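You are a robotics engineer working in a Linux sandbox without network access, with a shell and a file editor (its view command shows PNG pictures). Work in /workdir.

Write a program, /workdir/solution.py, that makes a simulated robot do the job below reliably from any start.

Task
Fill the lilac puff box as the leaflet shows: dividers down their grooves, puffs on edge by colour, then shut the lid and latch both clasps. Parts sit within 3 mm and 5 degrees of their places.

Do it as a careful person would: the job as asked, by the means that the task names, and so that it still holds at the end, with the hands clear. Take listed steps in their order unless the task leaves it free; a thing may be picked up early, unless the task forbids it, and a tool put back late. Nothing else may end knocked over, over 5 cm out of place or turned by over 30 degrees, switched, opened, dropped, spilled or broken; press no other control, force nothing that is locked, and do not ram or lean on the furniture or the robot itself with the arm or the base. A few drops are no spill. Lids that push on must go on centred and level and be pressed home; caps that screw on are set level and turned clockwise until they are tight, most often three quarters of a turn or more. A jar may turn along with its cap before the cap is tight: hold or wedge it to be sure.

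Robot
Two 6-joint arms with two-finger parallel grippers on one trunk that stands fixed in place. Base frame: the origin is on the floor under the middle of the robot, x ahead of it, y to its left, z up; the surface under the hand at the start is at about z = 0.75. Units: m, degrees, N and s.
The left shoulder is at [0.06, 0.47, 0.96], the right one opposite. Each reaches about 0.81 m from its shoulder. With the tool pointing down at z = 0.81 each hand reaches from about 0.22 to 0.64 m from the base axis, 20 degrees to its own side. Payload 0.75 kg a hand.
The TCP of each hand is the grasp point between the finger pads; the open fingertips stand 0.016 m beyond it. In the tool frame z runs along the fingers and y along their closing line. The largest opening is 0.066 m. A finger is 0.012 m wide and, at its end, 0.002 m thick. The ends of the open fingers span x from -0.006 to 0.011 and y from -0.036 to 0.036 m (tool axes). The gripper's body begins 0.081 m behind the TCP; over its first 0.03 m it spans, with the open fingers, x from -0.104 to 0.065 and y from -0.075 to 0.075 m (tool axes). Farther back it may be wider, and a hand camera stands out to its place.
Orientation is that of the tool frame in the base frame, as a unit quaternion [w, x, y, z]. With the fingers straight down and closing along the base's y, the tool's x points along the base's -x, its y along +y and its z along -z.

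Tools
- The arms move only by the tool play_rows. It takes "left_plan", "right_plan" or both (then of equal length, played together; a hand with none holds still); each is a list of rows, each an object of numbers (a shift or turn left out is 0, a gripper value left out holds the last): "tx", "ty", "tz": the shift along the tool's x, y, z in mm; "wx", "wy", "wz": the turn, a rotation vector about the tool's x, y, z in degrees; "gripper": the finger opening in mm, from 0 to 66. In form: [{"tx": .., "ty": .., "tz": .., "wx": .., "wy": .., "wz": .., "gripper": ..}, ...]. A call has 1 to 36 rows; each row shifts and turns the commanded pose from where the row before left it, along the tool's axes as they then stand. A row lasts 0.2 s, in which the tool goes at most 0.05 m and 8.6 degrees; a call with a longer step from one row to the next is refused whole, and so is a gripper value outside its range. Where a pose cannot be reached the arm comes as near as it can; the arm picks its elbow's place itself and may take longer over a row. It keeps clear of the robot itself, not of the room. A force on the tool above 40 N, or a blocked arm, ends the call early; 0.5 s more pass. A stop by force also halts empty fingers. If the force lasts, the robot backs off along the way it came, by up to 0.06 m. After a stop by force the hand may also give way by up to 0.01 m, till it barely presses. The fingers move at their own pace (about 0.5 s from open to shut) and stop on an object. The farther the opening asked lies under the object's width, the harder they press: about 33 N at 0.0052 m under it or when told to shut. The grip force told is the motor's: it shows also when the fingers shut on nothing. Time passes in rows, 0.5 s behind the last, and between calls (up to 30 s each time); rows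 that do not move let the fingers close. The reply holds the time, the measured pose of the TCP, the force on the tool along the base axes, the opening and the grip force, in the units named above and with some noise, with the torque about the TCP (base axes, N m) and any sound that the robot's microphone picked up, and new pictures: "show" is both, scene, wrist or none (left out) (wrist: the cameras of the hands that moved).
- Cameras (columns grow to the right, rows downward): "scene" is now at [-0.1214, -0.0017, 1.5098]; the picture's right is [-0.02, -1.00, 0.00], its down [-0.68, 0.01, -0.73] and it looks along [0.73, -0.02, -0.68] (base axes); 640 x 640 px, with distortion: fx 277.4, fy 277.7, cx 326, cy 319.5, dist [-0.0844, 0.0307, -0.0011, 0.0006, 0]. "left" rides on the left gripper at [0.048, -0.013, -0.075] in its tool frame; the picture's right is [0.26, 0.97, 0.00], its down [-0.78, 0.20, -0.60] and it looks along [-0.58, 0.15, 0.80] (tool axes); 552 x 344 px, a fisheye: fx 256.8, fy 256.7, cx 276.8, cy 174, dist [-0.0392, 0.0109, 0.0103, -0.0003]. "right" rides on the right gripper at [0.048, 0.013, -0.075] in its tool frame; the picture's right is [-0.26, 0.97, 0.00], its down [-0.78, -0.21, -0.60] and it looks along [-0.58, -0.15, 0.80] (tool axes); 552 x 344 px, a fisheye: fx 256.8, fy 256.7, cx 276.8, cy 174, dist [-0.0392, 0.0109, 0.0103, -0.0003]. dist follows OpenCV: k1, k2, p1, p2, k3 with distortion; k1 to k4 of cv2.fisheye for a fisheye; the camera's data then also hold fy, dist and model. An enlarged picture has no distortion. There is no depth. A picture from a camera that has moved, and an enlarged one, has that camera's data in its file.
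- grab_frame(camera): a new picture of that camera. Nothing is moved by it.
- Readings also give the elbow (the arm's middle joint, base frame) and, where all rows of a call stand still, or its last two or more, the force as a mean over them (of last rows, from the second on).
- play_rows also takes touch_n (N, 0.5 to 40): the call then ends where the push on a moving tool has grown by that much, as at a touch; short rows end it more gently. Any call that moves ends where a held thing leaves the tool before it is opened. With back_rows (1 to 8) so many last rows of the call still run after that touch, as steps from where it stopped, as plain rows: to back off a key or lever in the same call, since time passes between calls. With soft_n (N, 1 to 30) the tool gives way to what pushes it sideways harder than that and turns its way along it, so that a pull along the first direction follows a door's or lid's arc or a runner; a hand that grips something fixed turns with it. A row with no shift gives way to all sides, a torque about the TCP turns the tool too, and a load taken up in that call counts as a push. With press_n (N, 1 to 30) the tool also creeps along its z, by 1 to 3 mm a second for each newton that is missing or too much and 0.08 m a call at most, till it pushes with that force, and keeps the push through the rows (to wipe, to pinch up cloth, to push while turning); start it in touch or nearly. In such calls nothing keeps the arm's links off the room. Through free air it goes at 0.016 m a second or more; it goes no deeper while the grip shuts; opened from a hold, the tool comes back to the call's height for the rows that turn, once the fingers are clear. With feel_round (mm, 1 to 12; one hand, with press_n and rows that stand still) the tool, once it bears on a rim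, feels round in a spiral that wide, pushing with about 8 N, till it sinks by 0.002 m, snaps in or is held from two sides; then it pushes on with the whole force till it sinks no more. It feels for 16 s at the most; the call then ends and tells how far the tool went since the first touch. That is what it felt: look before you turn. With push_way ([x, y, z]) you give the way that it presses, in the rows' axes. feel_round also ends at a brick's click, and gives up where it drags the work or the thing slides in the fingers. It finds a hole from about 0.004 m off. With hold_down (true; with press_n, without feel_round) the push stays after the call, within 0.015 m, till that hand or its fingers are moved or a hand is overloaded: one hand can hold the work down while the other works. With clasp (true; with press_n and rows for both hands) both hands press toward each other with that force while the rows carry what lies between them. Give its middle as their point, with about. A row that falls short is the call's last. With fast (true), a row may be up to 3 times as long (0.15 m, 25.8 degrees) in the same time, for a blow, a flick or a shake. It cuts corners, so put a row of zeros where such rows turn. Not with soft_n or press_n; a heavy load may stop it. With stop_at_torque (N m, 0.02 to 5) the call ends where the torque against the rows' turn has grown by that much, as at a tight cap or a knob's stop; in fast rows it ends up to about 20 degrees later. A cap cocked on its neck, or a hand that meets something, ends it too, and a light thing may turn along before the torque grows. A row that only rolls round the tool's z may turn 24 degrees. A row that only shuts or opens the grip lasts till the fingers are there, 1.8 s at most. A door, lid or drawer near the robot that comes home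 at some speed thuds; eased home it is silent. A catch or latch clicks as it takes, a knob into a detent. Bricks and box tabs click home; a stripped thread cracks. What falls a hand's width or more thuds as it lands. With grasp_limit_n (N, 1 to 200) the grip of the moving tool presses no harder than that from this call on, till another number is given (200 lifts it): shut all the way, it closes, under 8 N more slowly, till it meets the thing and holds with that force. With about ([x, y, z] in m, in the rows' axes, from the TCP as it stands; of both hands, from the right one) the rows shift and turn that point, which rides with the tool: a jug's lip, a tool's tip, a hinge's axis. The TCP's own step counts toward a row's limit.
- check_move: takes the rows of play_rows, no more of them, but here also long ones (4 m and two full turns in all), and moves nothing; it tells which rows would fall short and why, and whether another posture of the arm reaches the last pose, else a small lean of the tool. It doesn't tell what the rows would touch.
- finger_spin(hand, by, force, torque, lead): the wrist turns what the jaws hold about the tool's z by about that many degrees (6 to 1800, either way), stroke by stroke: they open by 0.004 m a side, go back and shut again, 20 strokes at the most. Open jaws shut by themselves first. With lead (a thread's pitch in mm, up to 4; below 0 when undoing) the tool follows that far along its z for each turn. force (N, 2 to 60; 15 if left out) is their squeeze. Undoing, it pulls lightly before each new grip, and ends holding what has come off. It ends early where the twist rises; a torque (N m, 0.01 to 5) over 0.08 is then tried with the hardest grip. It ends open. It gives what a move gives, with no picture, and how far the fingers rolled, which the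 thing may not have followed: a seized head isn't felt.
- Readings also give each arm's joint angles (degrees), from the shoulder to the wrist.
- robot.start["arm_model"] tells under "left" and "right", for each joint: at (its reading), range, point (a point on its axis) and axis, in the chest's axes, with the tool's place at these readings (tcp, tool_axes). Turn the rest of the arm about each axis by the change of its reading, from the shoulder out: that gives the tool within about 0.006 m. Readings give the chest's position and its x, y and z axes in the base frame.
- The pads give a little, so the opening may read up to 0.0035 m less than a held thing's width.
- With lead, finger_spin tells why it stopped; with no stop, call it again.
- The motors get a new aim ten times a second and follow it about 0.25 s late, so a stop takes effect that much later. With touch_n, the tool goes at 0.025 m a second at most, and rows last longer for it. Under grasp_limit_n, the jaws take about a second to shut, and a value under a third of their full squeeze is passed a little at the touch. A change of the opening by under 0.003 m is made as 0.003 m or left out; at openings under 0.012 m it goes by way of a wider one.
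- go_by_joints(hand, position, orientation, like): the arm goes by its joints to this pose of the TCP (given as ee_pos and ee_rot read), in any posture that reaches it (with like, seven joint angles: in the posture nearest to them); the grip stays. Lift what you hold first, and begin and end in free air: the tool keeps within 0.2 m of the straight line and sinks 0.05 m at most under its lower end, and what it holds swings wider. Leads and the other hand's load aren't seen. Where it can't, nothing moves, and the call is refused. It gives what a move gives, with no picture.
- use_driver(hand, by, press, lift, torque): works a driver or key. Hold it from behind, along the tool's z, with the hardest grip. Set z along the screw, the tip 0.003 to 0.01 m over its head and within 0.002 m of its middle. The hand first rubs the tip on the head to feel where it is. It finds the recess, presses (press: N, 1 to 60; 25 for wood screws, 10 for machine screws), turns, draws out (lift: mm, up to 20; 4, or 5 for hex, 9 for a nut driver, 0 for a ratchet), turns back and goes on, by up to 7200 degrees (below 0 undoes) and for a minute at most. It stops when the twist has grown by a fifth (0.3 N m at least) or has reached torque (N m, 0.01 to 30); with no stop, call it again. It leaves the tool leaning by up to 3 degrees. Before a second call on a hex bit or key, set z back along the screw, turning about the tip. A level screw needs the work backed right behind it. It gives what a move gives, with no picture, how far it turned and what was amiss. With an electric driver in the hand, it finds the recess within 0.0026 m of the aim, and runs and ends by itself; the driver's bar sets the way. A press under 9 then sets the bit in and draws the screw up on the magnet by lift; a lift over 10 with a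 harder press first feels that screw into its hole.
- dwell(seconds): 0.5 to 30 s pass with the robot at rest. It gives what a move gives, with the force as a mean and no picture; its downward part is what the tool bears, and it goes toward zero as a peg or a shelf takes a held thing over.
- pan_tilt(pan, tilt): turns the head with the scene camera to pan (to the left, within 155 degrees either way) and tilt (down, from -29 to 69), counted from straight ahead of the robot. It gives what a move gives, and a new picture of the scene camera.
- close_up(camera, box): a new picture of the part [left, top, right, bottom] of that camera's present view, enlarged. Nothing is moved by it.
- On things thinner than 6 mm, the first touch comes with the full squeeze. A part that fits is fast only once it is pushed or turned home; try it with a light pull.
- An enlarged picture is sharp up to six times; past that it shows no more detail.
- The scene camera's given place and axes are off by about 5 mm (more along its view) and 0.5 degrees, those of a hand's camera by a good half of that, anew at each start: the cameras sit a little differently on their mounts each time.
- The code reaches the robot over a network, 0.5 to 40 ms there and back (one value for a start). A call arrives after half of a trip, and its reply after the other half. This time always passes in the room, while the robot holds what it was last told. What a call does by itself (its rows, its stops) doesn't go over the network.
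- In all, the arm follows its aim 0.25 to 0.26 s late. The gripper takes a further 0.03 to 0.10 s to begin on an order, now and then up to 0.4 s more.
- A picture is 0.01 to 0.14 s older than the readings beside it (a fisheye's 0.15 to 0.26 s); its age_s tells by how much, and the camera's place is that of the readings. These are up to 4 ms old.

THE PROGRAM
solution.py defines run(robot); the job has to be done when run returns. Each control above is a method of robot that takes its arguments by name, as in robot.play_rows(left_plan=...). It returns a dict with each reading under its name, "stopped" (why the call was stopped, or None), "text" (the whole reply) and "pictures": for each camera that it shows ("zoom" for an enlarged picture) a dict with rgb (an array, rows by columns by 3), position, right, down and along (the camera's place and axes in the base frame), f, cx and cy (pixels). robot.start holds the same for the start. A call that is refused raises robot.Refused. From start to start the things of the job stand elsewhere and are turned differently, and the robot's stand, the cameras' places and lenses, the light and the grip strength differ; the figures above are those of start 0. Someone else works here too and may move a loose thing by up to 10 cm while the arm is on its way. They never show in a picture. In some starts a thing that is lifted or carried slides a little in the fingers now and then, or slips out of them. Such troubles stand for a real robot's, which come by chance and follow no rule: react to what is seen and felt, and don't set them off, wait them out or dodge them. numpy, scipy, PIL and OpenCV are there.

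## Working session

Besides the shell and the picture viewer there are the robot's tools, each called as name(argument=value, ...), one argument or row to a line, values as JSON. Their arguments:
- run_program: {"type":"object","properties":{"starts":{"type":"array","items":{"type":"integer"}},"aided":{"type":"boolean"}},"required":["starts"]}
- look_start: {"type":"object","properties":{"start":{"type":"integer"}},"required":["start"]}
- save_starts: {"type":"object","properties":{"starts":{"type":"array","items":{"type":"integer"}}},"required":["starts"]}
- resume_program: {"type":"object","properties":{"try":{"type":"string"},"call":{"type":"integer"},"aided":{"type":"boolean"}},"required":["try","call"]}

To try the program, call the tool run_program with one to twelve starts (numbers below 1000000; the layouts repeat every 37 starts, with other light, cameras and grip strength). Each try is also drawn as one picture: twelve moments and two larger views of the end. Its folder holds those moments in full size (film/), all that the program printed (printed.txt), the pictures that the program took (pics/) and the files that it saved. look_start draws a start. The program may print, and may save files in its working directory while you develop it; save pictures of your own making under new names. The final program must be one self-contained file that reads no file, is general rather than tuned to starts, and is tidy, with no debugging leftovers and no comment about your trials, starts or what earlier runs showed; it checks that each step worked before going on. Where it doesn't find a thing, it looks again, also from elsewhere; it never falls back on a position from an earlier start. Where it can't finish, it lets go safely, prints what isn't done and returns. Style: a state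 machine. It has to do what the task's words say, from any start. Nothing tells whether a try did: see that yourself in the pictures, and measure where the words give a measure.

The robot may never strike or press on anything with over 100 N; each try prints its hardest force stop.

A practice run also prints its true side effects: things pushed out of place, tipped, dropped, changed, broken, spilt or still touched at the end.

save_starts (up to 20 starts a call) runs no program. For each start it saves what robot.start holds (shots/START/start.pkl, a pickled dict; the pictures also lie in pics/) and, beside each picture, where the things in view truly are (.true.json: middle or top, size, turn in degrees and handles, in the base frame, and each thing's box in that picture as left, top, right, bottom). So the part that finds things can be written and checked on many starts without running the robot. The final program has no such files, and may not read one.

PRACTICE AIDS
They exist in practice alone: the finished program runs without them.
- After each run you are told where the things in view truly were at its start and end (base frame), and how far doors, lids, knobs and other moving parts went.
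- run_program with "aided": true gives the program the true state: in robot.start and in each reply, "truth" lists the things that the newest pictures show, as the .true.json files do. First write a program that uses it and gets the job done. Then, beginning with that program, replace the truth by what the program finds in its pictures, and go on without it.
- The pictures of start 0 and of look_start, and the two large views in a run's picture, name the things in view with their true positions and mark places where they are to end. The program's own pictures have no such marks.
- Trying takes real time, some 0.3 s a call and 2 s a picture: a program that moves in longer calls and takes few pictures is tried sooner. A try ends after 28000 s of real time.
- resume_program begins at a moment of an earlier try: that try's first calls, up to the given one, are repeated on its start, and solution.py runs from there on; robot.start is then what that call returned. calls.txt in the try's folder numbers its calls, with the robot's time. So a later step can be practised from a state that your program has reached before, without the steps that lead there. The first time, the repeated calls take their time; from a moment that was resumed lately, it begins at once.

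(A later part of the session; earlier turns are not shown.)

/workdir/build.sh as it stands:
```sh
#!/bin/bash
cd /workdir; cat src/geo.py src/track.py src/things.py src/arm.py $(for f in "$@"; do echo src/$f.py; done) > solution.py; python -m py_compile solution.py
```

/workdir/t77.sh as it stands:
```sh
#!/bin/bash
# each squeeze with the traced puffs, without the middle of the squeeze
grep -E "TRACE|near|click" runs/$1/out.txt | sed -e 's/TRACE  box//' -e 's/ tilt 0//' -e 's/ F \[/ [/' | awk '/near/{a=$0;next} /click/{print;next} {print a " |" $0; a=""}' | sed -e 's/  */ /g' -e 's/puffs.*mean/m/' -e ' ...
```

View /workdir/runs/071_start605/film.png

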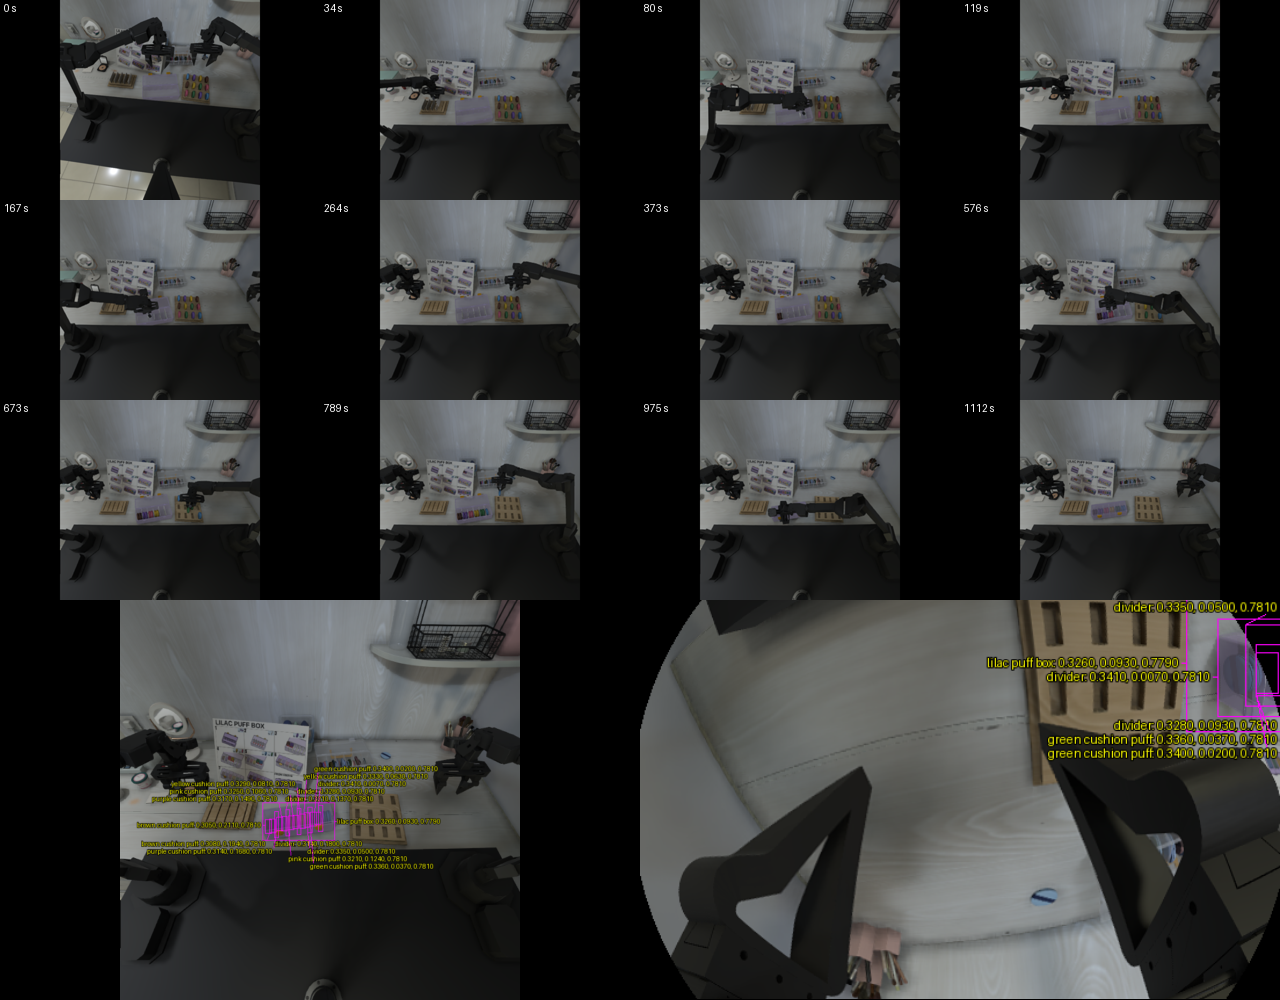

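```bash
cd /workdir && grep -E "TRACE|SEEN left [01] |TRUE P[01]" runs/070_start508/out.txt | cut -c1-150; python t76.py 063 070; ./build.sh job log tr
```

```text
SEEN left 1 [-1.3  1.2  0. ] [ 0.6  0.  -0.2]
SEEN left 1 [-1.   0.7  0. ] [-0.   0.  -0.1]
SEEN left 0 [-1.2 -1.5  0. ] [-0.1 -0.   0.4]
SEEN left 1 [-0.4 -0.   0. ] [-0.6  0.   0.6]
SEEN left 0 [-1.6 -0.6  0. ] [-1.4  0.  -0.1]
SEEN left 1 [-1.  -0.4  0. ] [-1.4 -0.   0.3]
SEEN left 0 [-1.8 -0.4  0. ] [-1.2 -0.   0.4]
SEEN left 1 [-0.7 -0.6  0. ] [-2.  -0.   0.3]
TRACE shut_lid box [408.  17. 779.] 31.5 tilt 0 div 0.5 puffs -1 -1 1 -0 1 0 -1 0 1 -0 mean 0.1 Y -0 0 1 1 -1 0 0 0 0 -0
TRACE latch box [399.  31. 779.] 36.1 tilt 0 div 0.5 puffs -1 -0 1 1 2 1 -0 1 1 0 mean 0.5 Y 0 -0 1 1 -0 1 1 0 0 -0
TRACE latch box [407.  46. 779.] 32.9 tilt 0 div 0.7 puffs -2 -1 0 -0 1 1 -1 0 2 -0 mean 0.0 Y 0 0 1 1 -0 1 1 -0 0 -1
TRACE latch box [407.  46. 779.] 32.9 tilt 0 div 0.7 puffs -2 -1 0 -0 1 1 -1 0 2 -0 mean 0.0 Y 0 0 1 1 -0 1 1 -0 0 -1
TRACE latch box [416.  55. 779.] 35.2 tilt 0 div 0.2 puffs -3 -2 -0 -1 -0 0 -1 -1 -0 -2 mean -1.0 Y 0 1 1 2 -0 1 0 -1 1 -1
TRACE finish box [416.  55. 779.] 35.2 tilt 0 div 0.2 puffs -3 -2 -0 -1 -0 0 -1 -1 -0 -2 mean -1.0 Y 0 1 1 2 -0 1 0 -1 1 -1
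TRUE P0 [-2.6  0.2  0. ] -0 90
TRUE P1 [-2.5  0.6  0. ] 1 90
15 runs
final x mean [-1.13 -1.21 -0.7  -0.52 -0.25 -0.15 -0.72 -0.57 -0.63 -0.94] 
        std  [1.14 1.18 1.05 1.02 0.76 1.31 1.09 1.01 0.92 0.86] 
        min  [-3.6 -3.3 -2.4 -2.9 -2.2 -2.7 -2.8 -2.5 -2.6 -2. ] 
        max  [0.7 0.2 0.7 0.9 0.8 1.5 1.  1.  0.7 0.8]
final y mean [-0.27  0.01  0.39  0.4   0.23 -0.18 -0.32 -0.65 -0.59 -0.8 ] 
        std  [1.02 0.89 0.93 0.94 0.62 0.64 0.74 0.83 1.19 0.94]
seen  x mean [-0.58 -0.53  0.1   0.02  0.55  0.58  0.17  0.27 -0.04 -0.39] 
seen  y mean [-0.25 -0.13  0.3   0.22  0.1  -0.22 -0.04 -0.43 -0.    0.03] 
left share   [0.87 0.87 0.8  0.8  0.73 0.73 0.6  0.6  0.2  0.2 ]
pre   x mean [-0.53 -0.59 -0.06 -0.06  0.34  0.34  0.07  0.27  0.41  0.07] 
pre-seen x   [ 0.05 -0.06 -0.16 -0.08 -0.21 -0.24 -0.1   0.01  0.45  0.46] 
        std  [0.59 0.55 0.52 0.71 0.52 0.93 0.5  0.43 0.61 0.63] 
final-seen y [-0.03  0.15  0.09  0.18  0.13  0.04 -0.28 -0.22 -0.59 -0.83] 
        std  [0.88 0.9  0.84 0.76 0.47 0.54 0.54 0.7  1.05 0.9 ]
left pre-seen x [ 0.02 -0.16 -0.12 -0.16 -0.26 -0.03 -0.14  0.01  0.23  0.13] y [ 0.04  0.18  0.08  0.15  0.21  0.13 -0.51 -0.42 -1.17 -1.53]
right pre-seen x [  nan   nan -0.33  0.23 -0.05 -0.82 -0.03 -0.    0.5   0.54] y [  nan   nan  0.13  0.3  -0.1  -0.2   0.07  0.08 -0.45 -0.65]
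```

run_program(
  starts=[600,605,609,602],
  aided=true,
)

```text
start 600: the program ran to its end; ended at 1101 s after 873 calls; force stops 0; side effects: none; picture: runs/072_start600/film.png
truly, at the start (base frame, m): lilac puff box middle [0.377, 0.058, 0.779], turned -78.0 degrees; divider middle [0.372, 0.454, 0.785], turned -114.0 degrees; divider middle [0.357, 0.419, 0.785], turned -114.0 degrees; divider middle [0.341, 0.385, 0.785], turned -114.0 degrees; divider middle [0.326, 0.35, 0.785], turned -114.0 degrees; divider middle [0.311, 0.315, 0.785], turned -114.0 degrees; brown cushion puff middle [0.341, -0.198, 0.785], turned 3.0 degrees; brown cushion puff middle [0.429, -0.349, 0.785], turned 3.0 degrees; purple cushion puff middle [0.266, -0.305, 0.785], turned 3.0 degrees; purple cushion puff middle [0.424, -0.246, 0.785], turned 3.0 degrees; pink cushion puff middle [0.349, -0.353, 0.785], turned 3.0 degrees; pink cushion puff middle [0.261, -0.202, 0.785], turned 3.0 degrees; yellow cushion puff middle [0.344, -0.249, 0.785], turned 3.0 degrees; yellow cushion puff middle [0.426, -0.297, 0.785], turned 3.0 degrees; green cushion puff middle [0.264, -0.253, 0.785], turned 3.0 degrees; green cushion puff middle [0.346, -0.301, 0.785], turned 3.0 degrees
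truly, at the end (base frame, m): lilac puff box middle [0.382, 0.067, 0.779], turned -76.0 degrees; divider middle [0.363, 0.153, 0.781], turned -75.0 degrees; divider middle [0.373, 0.11, 0.781], turned -75.0 degrees; divider middle [0.384, 0.068, 0.781], turned -76.0 degrees; divider middle [0.395, 0.025, 0.781], turned -76.0 degrees; divider middle [0.406, -0.016, 0.781], turned -76.0 degrees; brown cushion puff middle [0.356, 0.165, 0.781], turned 14.0 degrees; brown cushion puff middle [0.352, 0.182, 0.781], turned 14.0 degrees; purple cushion puff middle [0.367, 0.123, 0.781], turned 14.0 degrees; purple cushion puff middle [0.363, 0.14, 0.781], turned 14.0 degrees; pink cushion puff middle [0.375, 0.097, 0.781], turned 14.0 degrees; pink cushion puff middle [0.38, 0.081, 0.781], turned 14.0 degrees; yellow cushion puff middle [0.387, 0.055, 0.781], turned 14.0 degrees; yellow cushion puff middle [0.39, 0.038, 0.781], turned 15.0 degrees; green cushion puff middle [0.398, 0.012, 0.781], turned 15.0 degrees; green cushion puff middle [0.401, -0.005, 0.781], turned 15.0 degrees
Done: the box is filled, shut and latched.
Done score: n 15 worst P1 3.1 P3 2.9 P0 2.8 yaw 1

start 605: the program ran to its end; ended at 1110 s after 935 calls; force stops 2, the hardest at 46 N; side effects: none; picture: runs/072_start605/film.png
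truly, at the start (base frame, m): lilac puff box middle [0.269, 0.054, 0.779], turned -80.0 degrees; divider middle [0.378, 0.47, 0.785], turned -91.0 degrees; divider middle [0.377, 0.432, 0.785], turned -91.0 degrees; divider middle [0.376, 0.394, 0.785], turned -91.0 degrees; divider middle [0.376, 0.356, 0.785], turned -91.0 degrees; divider middle [0.375, 0.318, 0.785], turned -91.0 degrees; brown cushion puff middle [0.368, -0.144, 0.785], turned -4.0 degrees; brown cushion puff middle [0.437, -0.306, 0.785], turned -4.0 degrees; purple cushion puff middle [0.281, -0.243, 0.785], turned -4.0 degrees; purple cushion puff middle [0.444, -0.202, 0.785], turned -4.0 degrees; pink cushion puff middle [0.357, -0.3, 0.785], turned -4.0 degrees; pink cushion puff middle [0.288, -0.139, 0.785], turned -4.0 degrees; yellow cushion puff middle [0.364, -0.196, 0.785], turned -4.0 degrees; yellow cushion puff middle [0.44, -0.254, 0.785], turned -4.0 degrees; green cushion puff middle [0.284, -0.191, 0.785], turned -4.0 degrees; green cushion puff middle [0.36, -0.248, 0.785], turned -4.0 degrees
truly, at the end (base frame, m): lilac puff box middle [0.337, 0.095, 0.779], turned -83.0 degrees; divider middle [0.328, 0.183, 0.781], turned -83.0 degrees; divider middle [0.334, 0.139, 0.781], turned -83.0 degrees; divider middle [0.339, 0.095, 0.781], turned -83.0 degrees; divider middle [0.344, 0.052, 0.781], turned -83.0 degrees; divider middle [0.35, 0.008, 0.781], turned -83.0 degrees; brown cushion puff middle [0.32, 0.194, 0.781], turned 8.0 degrees; brown cushion puff middle [0.318, 0.211, 0.781], turned 7.0 degrees; purple cushion puff middle [0.328, 0.15, 0.781], turned 8.0 degrees; purple cushion puff middle [0.325, 0.169, 0.781], turned 7.0 degrees; pink cushion puff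 middle [0.335, 0.107, 0.781], turned 7.0 degrees; pink cushion puff middle [0.332, 0.124, 0.781], turned 8.0 degrees; yellow cushion puff middle [0.339, 0.081, 0.781], turned 7.0 degrees; yellow cushion puff middle [0.341, 0.064, 0.781], turned 7.0 degrees; green cushion puff middle [0.345, 0.039, 0.781], turned 7.0 degrees; green cushion puff middle [0.347, 0.021, 0.781], turned 8.0 degrees
ROOM [24.8 -6.2  0. ] [0.  0.  0.1] 23.737424448632858 10.746790674350478
Giving up: latching clasp 0 has failed 5 times
Not done: 2 clasps to latch
Done score: n 15 worst P1 6.9 P0 6.9 P2 4.9 yaw 1

start 609: the program ran to its end; ended at 1239 s after 971 calls; force stops 0; side effects: none; picture: runs/072_start609/film.png
truly, at the start (base frame, m): lilac puff box middle [0.432, 0.078, 0.779], turned -89.0 degrees; divider middle [0.503, 0.449, 0.785], turned -82.0 degrees; divider middle [0.508, 0.411, 0.785], turned -82.0 degrees; divider middle [0.514, 0.374, 0.785], turned -82.0 degrees; divider middle [0.519, 0.336, 0.785], turned -82.0 degrees; divider middle [0.524, 0.298, 0.785], turned -82.0 degrees; brown cushion puff middle [0.509, -0.133, 0.785], turned 6.0 degrees; brown cushion puff middle [0.604, -0.28, 0.785], turned 6.0 degrees; purple cushion puff middle [0.44, -0.245, 0.785], turned 6.0 degrees; purple cushion puff middle [0.594, -0.177, 0.785], turned 6.0 degrees; pink cushion puff middle [0.524, -0.288, 0.785], turned 6.0 degrees; pink cushion puff middle [0.429, -0.141, 0.785], turned 6.0 degrees; yellow cushion puff middle [0.514, -0.185, 0.785], turned 6.0 degrees; yellow cushion puff middle [0.599, -0.228, 0.785], turned 6.0 degrees; green cushion puff middle [0.434, -0.193, 0.785], turned 6.0 degrees; green cushion puff middle [0.519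, -0.237, 0.785], turned 6.0 degrees
truly, at the end (base frame, m): lilac puff box middle [0.442, 0.065, 0.779], turned -95.0 degrees; divider middle [0.452, 0.151, 0.781], turned -95.0 degrees; divider middle [0.448, 0.108, 0.781], turned -95.0 degrees; divider middle [0.444, 0.064, 0.781], turned -95.0 degrees; divider middle [0.441, 0.021, 0.781], turned -95.0 degrees; divider middle [0.437, -0.023, 0.781], turned -95.0 degrees; brown cushion puff middle [0.448, 0.166, 0.781], turned -5.0 degrees; brown cushion puff middle [0.449, 0.182, 0.781], turned -5.0 degrees; purple cushion puff middle [0.447, 0.121, 0.781], turned -5.0 degrees; purple cushion puff middle [0.446, 0.14, 0.781], turned -5.0 degrees; pink cushion puff middle [0.445, 0.094, 0.781], turned -6.0 degrees; pink cushion puff middle [0.444, 0.077, 0.781], turned -5.0 degrees; yellow cushion puff middle [0.44, 0.033, 0.781], turned -5.0 degrees; yellow cushion puff middle [0.44, 0.052, 0.781], turned -5.0 degrees; green cushion puff middle [0.439, 0.008, 0.781], turned -4.0 degrees; green cushion puff middle [0.437, -0.011, 0.781], turned -4.0 degrees
Done: the box is filled, shut and latched.
Done score: n 15 worst P0 5.3 P1 4.8 P2 4.6 yaw 1

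start 602: the program ran to its end; ended at 1050 s after 822 calls; force stops 0; side effects: none; picture: runs/072_start602/film.png
truly, at the start (base frame, m): lilac puff box middle [0.471, -0.008, 0.779], turned -100.0 degrees; divider middle [0.43, 0.356, 0.785], turned -97.0 degrees; divider middle [0.426, 0.318, 0.785], turned -97.0 degrees; divider middle [0.421, 0.28, 0.785], turned -97.0 degrees; divider middle [0.417, 0.242, 0.785], turned -97.0 degrees; divider middle [0.412, 0.205, 0.785], turned -97.0 degrees; brown cushion puff middle [0.381, -0.271, 0.785], turned 10.0 degrees; brown cushion puff middle [0.487, -0.411, 0.785], turned 10.0 degrees; purple cushion puff middle [0.32, -0.388, 0.785], turned 10.0 degrees; purple cushion puff middle [0.468, -0.308, 0.785], turned 10.0 degrees; pink cushion puff middle [0.408, -0.425, 0.785], turned 10.0 degrees; pink cushion puff middle [0.302, -0.285, 0.785], turned 10.0 degrees; yellow cushion puff middle [0.39, -0.322, 0.785], turned 10.0 degrees; yellow cushion puff middle [0.478, -0.36, 0.785], turned 10.0 degrees; green cushion puff middle [0.311, -0.336, 0.785], turned 10.0 degrees; green cushion puff middle [0.399, -0.374, 0.785], turned 10.0 degrees
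truly, at the end (base frame, m): lilac puff box middle [0.464, -0.016, 0.779], turned -105.0 degrees; divider middle [0.49, 0.068, 0.781], turned -105.0 degrees; divider middle [0.478, 0.025, 0.781], turned -105.0 degrees; divider middle [0.467, -0.017, 0.781], turned -105.0 degrees; divider middle [0.456, -0.059, 0.781], turned -105.0 degrees; divider middle [0.445, -0.101, 0.781], turned -105.0 degrees; brown cushion puff middle [0.493, 0.08, 0.781], turned -15.0 degrees; brown cushion puff middle [0.497, 0.098, 0.781], turned -15.0 degrees; purple cushion puff middle [0.481, 0.039, 0.781], turned -15.0 degrees; purple cushion puff middle [0.485, 0.055, 0.781], turned -15.0 degrees; pink cushion puff middle [0.476, 0.014, 0.781], turned -15.0 degrees; pink cushion puff middle [0.471, -0.003, 0.781], turned -15.0 degrees; yellow cushion puff middle [0.465, -0.029, 0.781], turned -14.0 degrees; yellow cushion puff middle [0.459, -0.047, 0.781], turned -15.0 degrees; green cushion puff middle [0.452, -0.072, 0.781], turned -15.0 degrees; green cushion puff middle [0.446, -0.089, 0.781], turned -15.0 degrees
Done: the box is filled, shut and latched.
Done score: n 15 worst P6 2.0 P4 1.9 P5 1.5 yaw 1
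```

```bash
cd /workdir && python t73.py 072; grep -E "^TRACE (shut|latch|fin)|^LATCH|^LID|front" runs/072_start609/out.txt | cut -c1-150; ./t77.sh 072_start609 | tail -62
```

```text
072/600 0 l 10 box   9  -4 dP  -1.7 drift    4  -4 click 63/2 63/4 63/4 62/7 62/10 62/10 62/14 62/16 62/16 62/15 61/20 60/21 59/27 56/0 51/0 z 55.2
072/600 1 r 10 box   5   2 dP   0.1 drift    8   4 click 63/3 62/3 62/5 62/8 61/9 61/10 61/13 61/8 61/3 z 50.
072/602 0 l 10 box   4  -4 dP  -0.1 drift    6  -2 click 63/2 62/4 62/5 62/7 61/10 61/12 61/13 61/15 61/15 61/15 60/20 59/27 59/9 60/4 z 50.6
072/602 1 r 10 box   5   4 dP  -0.1 drift    5   6 click 63/3 63/3 63/7 63/7 62/10 62/12 62/12 61/14 61/14 60/20 61/7 61/3 z 49.5
072/605 0 r 30 box  11  11 dP  -1.6 drift   -1  -3 NO    63/2 62/5 62/5 62/7 62/10 61/12 61/13 59/14 59/13 56/16 55/18 49/16 49/16 48/17 48/17 49/10 49/4 z 57.9
072/605 0 r 30 box  12  10 dP  -1.9 drift   -2  -4 NO    63/2 62/5 62/5 62/8 62/10 62/11 61/13 61/13 61/13 59/17 59/19 49/18 49/19 49/18 49/19 49/8 50/4 z 57.3
072/605 0 r 20 box  10   5 dP  -0.3 drift    0   1 NO    64/4 63/2 63/7 62/7 60/9 60/10 58/12 58/14 58/14 57/18 57/19 55/25 54/25 54/25 54/25 55/8 56/3 z 52.3
072/605 0 l 10 box   6  -3 dP  -0.3 drift    4  -4 NO    62/2 61/5 60/2 z 54.2
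072/605 0 l 10 box   6  -5 dP   0.0 drift    5  -5 NO    63/3 62/5 59/8 z 54.4
072/609 0 l 10 box  14  -6 dP  -3.3 drift   10  -5 click 63/4 63/3 62/6 62/6 62/10 62/10 62/12 62/17 62/16 61/19 61/18 61/19 60/24 60/24 57/0 53/0 z 55.2
072/609 1 r 10 box   5   4 dP   0.0 drift    4   2 click 62/2 62/5 62/4 62/6 62/9 61/12 61/11 60/14 60/15 59/19 59/19 59/18 58/23 57/22 58/8 58/5 z 51.4
TRACE shut_lid box [422.  79. 779.] 2.1 tilt 0 div -0.1 puffs 1 1 -0 2 2 1 -1 -0 1 0 mean 0.7 Y -1 -0 1 -0 -1 -0 0 1 2 1
LID left (58, -70, -80) 0.4444444444444444
TRACE latch box [423.  67. 779.] -1.8 tilt 0 div 0.7 puffs 1 1 0 2 2 2 -1 1 2 1 mean 1.2 Y -1 -0 1 -1 -1 -0 -0 -0 1 -0
LATCH 0 left 10 1.0
    front 0.07404896915354449
TRACE latch box [437.  61. 779.] -5.5 tilt 0 div 1.1 puffs -4 -4 -4 -2 -1 -0 -2 -1 1 0 mean -1.7 Y -1 -0 1 -0 -1 -0 -0 -1 1 -1
LATCH 0 left 10 1.0
    front 0.0625241325199697
TRACE latch box [437.  61. 779.] -5.5 tilt 0 div 1.1 puffs -4 -4 -4 -2 -1 -0 -2 -1 1 0 mean -1.7 Y -1 -0 1 -0 -1 -0 -0 -1 1 -1
LATCH 1 right 10 1.0
    front 0.07498301465540519
TRACE latch box [442.  65. 779.] -4.9 tilt 0 div 0.4 puffs -5 -5 -4 -2 -2 -1 -3 -1 -0 -1 mean -2.4 Y -1 1 1 -0 -1 -0 1 -1 1 -1
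LATCH 1 right 10 1.0
    front 0.06216764800809715
TRACE finish box [442.  65. 779.] -4.9 tilt 0 div 0.4 puffs -5 -5 -4 -2 -2 -1 -3 -1 -0 -1 mean -2.4 Y -1 1 1 -0 -1 -0 1 -1 1 -1
 |TRACE shut_lid box [422. 79.] 2.1 div -0.1 m 0.7 Y -1 -0 1 -0 -1 -0 0 1 2 1
 | [422. 79.] 2.1 div -0.1 m 0.7 Y -1 -0 1 -0 -1 -0 0 1 2 1
 | [419. 70.] 0.1 div 0.5 m 1.2 Y -1 -0 1 -0 -1 -0 0 -0 1 -0
 | [421. 69.] -0.9 div 0.3 m 1.1 Y -2 -0 0 -1 -1 -0 0 -0 1 -0
 | [422. 68.] -1.3 div 0.7 m 1.4 Y -1 -0 1 -0 -1 -0 -0 -0 1 -0
 | [423. 68.] -1.3 div -0.1 m 0.6 Y -1 -0 1 -0 -1 -0 -0 -0 1 -0
 | [423. 68.] -1.6 div 0.5 m 1.0 Y -2 0 0 -1 -1 -1 0 -0 1 -0
 | [423. 68.] -1.6 div 0.5 m 1.2 Y -1 0 1 -1 -1 -1 1 0 2 0
 | [423. 67.] -1.8 div 0.7 m 1.2 Y -1 -0 1 -1 -1 -0 -0 -0 1 -0
 |TRACE latch box [423. 67.] -1.8 div 0.7 m 1.2 Y -1 -0 1 -1 -1 -0 -0 -0 1 -0
 near [-61.7 77.6 55.4] far [-2.8 77.5 74.4] al 17.8 w 61.9 0.2 [-7.4 5.5 2.8] | [423. 67.] -1.8 div 0.7 m 1.5 Y -2 -0 0 -1 -1 -0 -0 -0 1 -0
 P near [-51.7 72. 50.5] far [ 6.7 72.6 73.4] al 21.4 w 62.7 4.0 [-6.9 3.9 22.2] | [431. 62.] -3.3 div 0.1 m 0.4 Y -2 -0 0 -1 -1 -0 -0 -0 1 
 42.0 near [-50.9 72.1 49.4] far [ 7. 72.6 73.5] al 22.6 w 62.7 3.3 [-6.8 3.1 32. ] | [431. 62.] -3.5 div 0.3 m 0.7 Y -1 0 0 -1 -0 -1 0 -0 1
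 heard click
 42.0 near [-47. 71.3 49.8] far [ 8.6 71.7 73.6] al 23.2 w 60.4 24.0 [-5.6 2.1 25.1] | [433. 61.] -3.4 div -0.5 m 0.1 Y -2 -0 0 -1 -1 -0 -0 
 56.9 near [-45.1 69.1 54.1] far [ 6.8 69.2 76.8] al 23.6 w 56.6 0.0 [-0.4 -0.6 1. ] | [439. 59.] -5.9 div 0.6 m -2.2 Y -1 1 1 -0 -1 -0 1 0 
 53.0 near [-42.3 68.5 55.2] far [ 5.9 68.4 76.7] al 24.0 w 52.8 0.1 [ 1.6 -2.2 1.3] | [439. 59.] -5.9 div 0.5 m -2.2 Y -1 0 1 -1 -1 -1 0 -0
 near [-43.1 70.7 49.6] far [ 4.9 70.9 74.4] al 27.3 w 54.0 4.2 [ 5.5 -8.5 7.3] | [439. 59.] -5.9 div 0.5 m -2.3 Y -1 0 1 -1 -0 -1 0 -0 2 -0
 near [-48.4 76.8 50.6] far [-0.3 77. 74.2] al 26.1 w 53.6 2.5 [ 6. -7.1 4.2] | [438. 61.] -5.5 div 0.2 m -2.3 Y -1 0 1 -0 -0 -1 0 0 2 -0
 near [-52.5 80.8 51.9] far [-3.9 81. 74.6] al 25.0 w 53.6 1.7 [ 2.1 -3. 0.4] | [438. 61.] -5.5 div 0.1 m -2.5 Y -1 -0 1 -1 -1 -0 0 -0 1 -0
 near [-56.8 84.6 53. ] far [-8.4 84.8 74.1] al 23.5 w 52.8 1.1 [-0.4 -0.2 -2.1] | [437. 61.] -5.5 div 1.1 m -1.7 Y -1 -0 1 -0 -1 -0 -0 -1 1
 near [-57.6 80.6 57.8] far [-8.9 80.7 78.3] al 22.7 w 52.8 0.1 [ 0.6 1. -6. ] | [437. 61.] -5.5 div 1.1 m -1.7 Y -1 -0 1 -0 -1 -0 -0 -1 1 -
 near [-64. 79.9 55.7] far [-3.3 79.9 80.9] al 22.6 w 65.7 0.0 [-0.6 0.3 -5.1] | [437. 61.] -5.5 div 1.1 m -1.7 Y -1 -0 1 -0 -1 -0 -0 -1 1 -
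 |TRACE latch box [437. 61.] -5.5 div 1.1 m -1.7 Y -1 -0 1 -0 -1 -0 -0 -1 1 -1
 near [-62.7 -74.8 56.6] far [ -3.9 -74.3 76. ] al 18.3 w 61.9 0.0 [-5.1 -7. 4.1] | [438. 62.] -5.2 div 0.7 m -1.9 Y -1 -0 1 -1 -1 -0 0 -0 1
 P near [-58.2 -71.7 53.3] far [ -0.1 -71.8 75.6] al 21.0 w 62.3 1.8 [-4.1 -1.4 19.9] | [440. 64.] -5.1 div 0.6 m -2.0 Y -1 1 1 -0 -1 -1 1 0
 42.0 near [-57.2 -71.4 52.3] far [ 0.1 -71.8 75.9] al 22.4 w 61.9 4.8 [-5.9 -7. 27.2] | [440. 64.] -5.3 div 0.8 m -1.9 Y -1 1 1 -0 -0 -0 1 
 heard click
 42.0 near [-52.8 -70.5 51.8] far [ -0.6 -70.3 75.8] al 24.6 w 57.4 21.7 [-2.6 1.5 25.7] | [442. 65.] -4.9 div 0.3 m -2.4 Y -1 -0 1 -1 -1 -0
 53.9 near [-53. -70.3 51.4] far [ -0.5 -70.2 75.7] al 24.8 w 57.8 8.1 [-3.4 -1.1 24.1] | [442. 65.] -5.1 div 0.5 m -2.5 Y -1 -0 1 -1 -1 -0 
 54.3 near [-52.9 -70.4 51.4] far [ -0.4 -70.2 75.6] al 24.8 w 57.8 4.7 [-3.9 -0.6 24. ] | [442. 65.] -5.1 div 0.5 m -2.2 Y -1 -0 1 -0 -1 -1
 near [-53.4 -70.8 51.6] far [ -0.6 -70.4 75.8] al 24.7 w 58.1 3.7 [-1.2 -0.9 14.3] | [442. 65.] -5.1 div 0.5 m -2.2 Y -1 -0 1 -1 -1 -0 0 -0
 near [-54.8 -72.9 52. ] far [ -1.8 -72.5 75.7] al 24.1 w 58.1 3.0 [0.4 0.8 9.9] | [442. 65.] -5.1 div 0.5 m -2.3 Y -1 0 1 -1 -0 -1 0 0 2 0
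 near [-56.3 -75.9 52.8] far [ -3.3 -75.7 75.7] al 23.4 w 57.8 2.4 [-0.7 -1.5 7.7] | [442. 65.] -4.9 div 0.4 m -2.3 Y -1 1 1 -0 -0 -0 1 0 2 
 near [-56.1 -79.1 55.4] far [ -6.5 -79.3 75.8] al 22.4 w 53.6 1.4 [-1.6 -6.4 3.5] | [442. 65.] -4.9 div 0.4 m -2.4 Y -1 1 1 -0 -1 -0 1 -1 1
 near [-58.1 -77.7 57.9] far [ -8.7 -77.7 77.8] al 21.9 w 53.2 0.0 [-4.5 -9.4 2.1] | [442. 65.] -4.9 div 0.4 m -2.4 Y -1 1 1 -0 -1 -0 1 -1 1
 near [-63.7 -72.4 65.2] far [ -2.2 -72.3 89.5] al 21.5 w 66.1 0.0 [-4.1 -9.6 0.8] |TRACE latch box [442. 65.] -4.9 div 0.4 m -2.4 Y -1 1 1 
 |TRACE finish box [442. 65.] -4.9 div 0.4 m -2.4 Y -1 1 1 -0 -1 -0 1 -1 1 -1
```

```bash
cd /workdir && grep -E "^TRACE (shut|latch|fin)|^LATCH|^LID|front|stopped" runs/072_start605/out.txt | cut -c1-150; awk '/^LATCH/{n++} n==1' runs/072_start605/out.txt | grep -E "TRACE|near|click" | sed -e 's/TRACE  box//' -e 's/ tilt 0//' -e 's/ F \[/ [/' | awk '/near/{a=$0;next} /click/{print;next} {print a " |" $0; a=""}' | sed -e 's/  */ /g' -e 's/ mean.*//' -e 's/ 779.\]/]/' | cut -c1-170
```

```text
TRACE shut_lid box [292.  63. 779.] 10.7 tilt 0 div 0.4 puffs -0 -0 -0 0 1 1 2 1 1 1 mean 0.7 Y -2 -1 -0 -2 -2 -1 -0 0 1 1
LID right (58, -70, -80) 3.4444444444444446
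TRACE latch box [292.  77. 779.] 15.6 tilt 0 div -0.1 puffs 0 -0 -0 1 1 0 1 1 1 0 mean 0.6 Y -2 -1 -1 -2 -2 -1 -1 1 1 1
LATCH 0 right 30 3.0
    front 0.07498626331628826
TRACE latch box [303.  88. 779.] 13.1 tilt 0 div 0.5 puffs -2 -3 -1 -1 0 -0 1 1 0 1 mean -0.4 Y -3 -1 -1 -2 -2 -1 -1 -0 0 0
LATCH 0 right 30 3.0
    front 0.06606546068015119
TRACE latch box [315.  98. 779.] 10.5 tilt 0 div -0.1 puffs -5 -6 -5 -3 -3 -2 -2 -2 -1 -1 mean -2.9 Y -2 -1 0 -2 -2 -1 -1 0 0 0
LATCH 0 right 20 2.0
    front 0.06586577497706005
TRACE latch box [325. 103. 779.] 8.2 tilt 0 div 0.4 puffs -5 -6 -4 -3 -2 -2 -1 -1 -1 -1 mean -2.7 Y -1 -1 0 -2 -2 -1 -0 0 0 1
LATCH 0 left 10 1.0
    front 0.06608723711919774
  stopped stopped in row 9 (left hand): the force on the tool passed its limit at 43 N (the readings are from after the stop); the commanded pose is n
TRACE latch box [331. 100. 779.] 7.8 tilt 0 div -0.1 puffs -6 -6 -5 -4 -3 -3 -2 -2 -2 -1 mean -3.5 Y -2 -0 -0 -1 -2 -2 -1 -0 -0 0
LATCH 0 left 10 1.0
    front 0.06600812480968721
  stopped stopped in row 8 (left hand): the force on the tool passed its limit at 46 N (the readings are from after the stop); the commanded pose is n
TRACE latch box [337.  95. 779.] 7.0 tilt 0 div -0.1 puffs -7 -7 -5 -4 -4 -3 -2 -2 -1 -1 mean -3.5 Y -1 -1 -0 -2 -2 -1 -1 -1 0 -0
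LATCH 0 left 10 1.0
    front 0.06593637615140091
TRACE finish box [337.  95. 779.] 7.0 tilt 0 div -0.1 puffs -7 -7 -5 -4 -4 -3 -2 -2 -1 -1 mean -3.5 Y -1 -1 -0 -2 -2 -1 -1 -1 0 -0
 near [-62.3 74.5 56.7] far [-3.5 74.9 76. ] al 18.2 w 61.9 0.7 [-4.6 -6. 3.1] | [292. 78.] 15.4 div 0.6 puffs -0 -0 1 1 0 1 1 1 1 0
 P near [-63.4 72.7 52.7] far [-4.7 72. 75.7] al 21.4 w 63.1 2.3 [3.8 8.7 8.8] | [292. 76.] 15.4 div 0.6 puffs 1 -0 1 1 2 1 1 1 1 2
 42.0 near [-62.6 72.1 52.7] far [-5.1 71.6 75.5] al 21.7 w 61.9 4.8 [ 3.9 6.5 13.4] | [292. 76.] 15.4 div 0.6 puffs 1 -0 1 1 2 1 1 1 1 2
 42.0 near [-62.6 72. 52.6] far [-5.1 71.5 75.4] al 21.7 w 61.9 5.4 [ 3.2 6.3 13.6] | [292. 76.] 15.4 div 0.6 puffs 1 -0 1 1 2 1 1 1 1 2
 42.0 near [-62.7 72. 52.5] far [-5.1 71.5 75.4] al 21.6 w 61.9 6.9 [ 2.9 6.4 14.1] | [292. 76.] 15.4 div 0.6 puffs 1 -0 1 1 2 1 1 1 1 1
 42.0 near [-62.4 71.9 52.5] far [-5.1 71.3 75.4] al 21.7 w 61.7 9.8 [ 4.2 6. 14. ] | [292. 76.] 15.4 div 0.6 puffs 1 -0 1 1 2 1 1 1 1 1
 42.0 near [-62.7 71.5 53. ] far [-5.6 70.9 75.7] al 21.7 w 61.4 11.8 [ 1. 4.3 13. ] | [292. 76.] 15.4 div 0.6 puffs 1 -0 1 1 2 1 1 1 1 1
 42.0 near [-62.2 71.6 53.3] far [-5.9 70.9 75.7] al 21.7 w 60.6 13.3 [ 2.3 5. 14.2] | [292. 76.] 15.4 div 0.6 puffs 1 -0 1 1 2 1 1 1 1 1
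 42.0 near [-62.4 71.6 53.8] far [-7.2 70.8 75.6] al 21.6 w 59.3 13.8 [-1.8 -1. 14.9] | [292. 76.] 15.4 div 0.6 puffs 1 -0 1 1 2 1 1 1 1 1
 42.0 near [-62.3 71.5 53.9] far [-7.3 70.8 75.6] al 21.6 w 59.1 13.4 [-1.8 -0.9 14.9] | [292. 76.] 15.4 div 0.6 puffs 1 -0 1 1 1 1 1 1 1 1
 42.0 near [-62. 71.2 55. ] far [-10.1 70.7 75.3] al 21.4 w 55.7 15.8 [-0.4 3.1 17.8] | [292. 76.] 15.4 div 0.6 puffs 1 -0 1 1 1 1 1 1 1 1
 42.0 near [-61.6 71.3 55.2] far [-10.5 70.8 75.3] al 21.4 w 54.9 18.0 [ 0.5 4. 17.5] | [292. 76.] 15.4 div 0.6 puffs 1 0 1 1 1 1 1 1 1 1
 42.0 near [-59.8 71.9 57.8] far [-14.6 71.5 75.7] al 21.5 w 48.6 16.4 [-4.1 -3.9 17.1] | [294. 76.] 15.1 div -0.2 puffs -1 -2 -1 -1 -0 0 1 0 0 -0
 42.0 near [-59.8 71.9 57.8] far [-14.5 71.5 75.7] al 21.5 w 48.6 16.1 [-3.6 -3.8 17.5] | [294. 76.] 15.1 div -0.2 puffs -1 -2 -1 -1 -0 0 1 0 0 -0
 42.0 near [-59.7 71.9 57.9] far [-14.6 71.5 75.6] al 21.5 w 48.5 16.7 [-4. -3.5 17. ] | [294. 76.] 15.1 div -0.2 puffs -1 -2 -1 -1 -0 0 1 0 0 -0
 42.0 near [-59.7 71.9 57.9] far [-14.6 71.5 75.6] al 21.5 w 48.5 17.4 [-4.2 -4.3 17.7] | [294. 76.] 15.0 div 0.0 puffs -1 -2 -1 -1 -0 0 1 0 1 -0
 45.0 near [-59.8 71.9 58. ] far [-14.6 71.5 75.7] al 21.4 w 48.6 10.0 [-4.4 -3.8 17.3] | [294. 76.] 15.0 div 0.0 puffs -1 -2 -1 -1 1 0 1 0 1 -0
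 45.0 near [-60.1 71.9 57.9] far [-14.4 71.5 75.7] al 21.3 w 49.0 3.6 [-2.5 0.2 18.3] | [294. 76.] 15.2 div 0.2 puffs -0 -1 -0 -0 1 0 1 0 0 -0
 near [-58.6 72.9 58.2] far [-12.9 73. 75.3] al 20.6 w 48.8 3.0 [-10.4 -11.7 17.7] | [295. 78.] 15.2 div 0.2 puffs -0 -2 -1 -0 1 0 1 -0 0 -1
 near [-55.4 76.2 58.5] far [-9.7 76.6 75.2] al 20.1 w 48.6 2.9 [ -8.3 -10.6 14.3] | [297. 82.] 14.9 div 0.5 puffs -1 -1 -1 0 1 0 1 0 1 1
 near [-54. 77. 59.3] far [-8.3 77.5 75.5] al 19.5 w 48.5 2.3 [ -9.4 -10.9 10.3] | [298. 84.] 14.7 div 0.2 puffs -1 -2 -1 -1 0 -0 0 0 1 0
 near [-52.1 78.2 60.1] far [-6.4 79. 75.8] al 19.0 w 48.3 1.6 [ -8.3 -10.5 6.1] | [299. 85.] 14.7 div 0.3 puffs -2 -1 -1 0 0 0 1 0 -0 0
 near [-49.9 79.2 60.5] far [-4.4 79.9 75.6] al 18.4 w 47.9 0.3 [-9.2 -9.8 3. ] | [300. 87.] 14.3 div 0.7 puffs -0 -1 -1 -0 -0 -0 1 0 0 1
 near [-44.3 79.4 66.3] far [-2.4 80. 80.1] al 18.3 w 44.1 0.5 [ -7.6 -10.4 1. ] | [303. 88.] 13.1 div 0.5 puffs -2 -3 -1 -1 0 -0 1 1 0 1
 near [-49.6 76.6 64. ] far [13. 76.9 84.7] al 18.3 w 65.9 0.0 [-7.4 -9.9 1.2] | [303. 88.] 13.1 div 0.5 puffs -2 -3 -1 -1 0 -0 1 1 0 1
 |TRACE latch box [303. 88.] 13.1 div 0.5 puffs -2 -3 -1 -1 0 -0 1 1 0 1
```

```bash
cd /workdir; awk '/^LATCH/{n++} n==1' runs/072_start609/out.txt | grep -v TRACE | sed -n 1,40p | cut -c1-220
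```

```text
LATCH 0 left 10 1.0
  197 l box ok W3 s 0.82 n 151 b 0.61 moved [ -1.1 -16.   -4.3] tip [-42.2  88.1 133.5] [  7.3 -23.  -86.5]
    front 0.07404896915354449
     near [-67.8  78.   75.7] far [-9.1 78.  94.6] al 17.9 w 61.6 0.0 F [-5.8  5.2  1.3]
  198 l box ok  s 0.84 n 147 b 0.69 moved [-0.   0.7  0.1] tip [-38.9  77.2  84.5] [  5.9 -21.9 -90.5]
     near [-67.   77.6  77.2] far [-8.5 77.8 96.3] al 18.1 w 61.6 0.0 F [ 0.7 -0.3 -5.4]
     near [-61.7  77.6  55.4] far [-2.8 77.5 74.4] al 17.8 w 61.9 0.2 F [-7.4  5.5  2.8]
    P near [-51.7  72.   50.5] far [ 6.7 72.6 73.4] al 21.4 w 62.7 4.0 F [-6.9  3.9 22.2]
    42.0 near [-50.9  72.1  49.4] far [ 7.  72.6 73.5] al 22.6 w 62.7 3.3 F [-6.8  3.1 32. ]
    42.0 near [-49.9  72.   49.5] far [ 7.2 72.4 73.6] al 22.9 w 61.9 6.3 F [-7.4  4.2 29.5]
    42.0 near [-49.7  71.9  49.5] far [ 7.3 72.4 73.6] al 23.0 w 61.9 6.5 F [-5.8  3.9 29.3]
    42.0 near [-49.7  71.6  49.5] far [ 7.4 72.1 73.6] al 22.8 w 61.9 10.1 F [-7.5  3.7 28.2]
    42.0 near [-49.6  71.6  49.5] far [ 7.5 72.1 73.6] al 22.8 w 61.9 9.6 F [-7.6  3.7 26.8]
    42.0 near [-49.1  71.5  49.5] far [ 7.6 72.  73.6] al 23.0 w 61.6 12.5 F [-7.6  4.3 27.5]
    42.0 near [-49.1  71.5  49.7] far [ 7.6 71.9 73.6] al 22.9 w 61.6 16.9 F [-9.2  6.2 24.7]
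    42.0 near [-49.   71.5  49.7] far [ 7.7 71.9 73.7] al 22.9 w 61.6 15.9 F [-10.    5.3  24.8]
    42.0 near [-48.5  71.6  49.7] far [ 7.8 72.  73.7] al 23.1 w 61.2 19.0 F [-6.4  3.2 26. ]
    42.0 near [-48.4  71.5  49.7] far [ 7.9 72.  73.8] al 23.2 w 61.2 18.5 F [-6.3  3.8 26.4]
    42.0 near [-48.3  71.6  49.7] far [ 8.  71.9 73.8] al 23.2 w 61.2 18.7 F [-5.9  3.8 26. ]
    42.0 near [-47.1  71.4  49.8] far [ 8.4 71.8 73.6] al 23.2 w 60.4 24.1 F [-6.8  2.6 25.7]
  heard click
    42.0 near [-47.   71.3  49.8] far [ 8.6 71.7 73.6] al 23.2 w 60.4 24.0 F [-5.6  2.1 25.1]
    56.9 near [-45.1  69.1  54.1] far [ 6.8 69.2 76.8] al 23.6 w 56.6 0.0 F [-0.4 -0.6  1. ]
    53.0 near [-42.3  68.5  55.2] far [ 5.9 68.4 76.7] al 24.0 w 52.8 0.1 F [ 1.6 -2.2  1.3]
     near [-43.1  70.7  49.6] far [ 4.9 70.9 74.4] al 27.3 w 54.0 4.2 F [ 5.5 -8.5  7.3]
     near [-48.4  76.8  50.6] far [-0.3 77.  74.2] al 26.1 w 53.6 2.5 F [ 6.  -7.1  4.2]
     near [-52.5  80.8  51.9] far [-3.9 81.  74.6] al 25.0 w 53.6 1.7 F [ 2.1 -3.   0.4]
     near [-56.8  84.6  53. ] far [-8.4 84.8 74.1] al 23.5 w 52.8 1.1 F [-0.4 -0.2 -2.1]
     near [-57.6  80.6  57.8] far [-8.9 80.7 78.3] al 22.7 w 52.8 0.1 F [ 0.6  1.  -6. ]
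     near [-64.   79.9  55.7] far [-3.3 79.9 80.9] al 22.6 w 65.7 0.0 F [-0.6  0.3 -5.1]
STATE latch call 899 t 1174 goal 11
```

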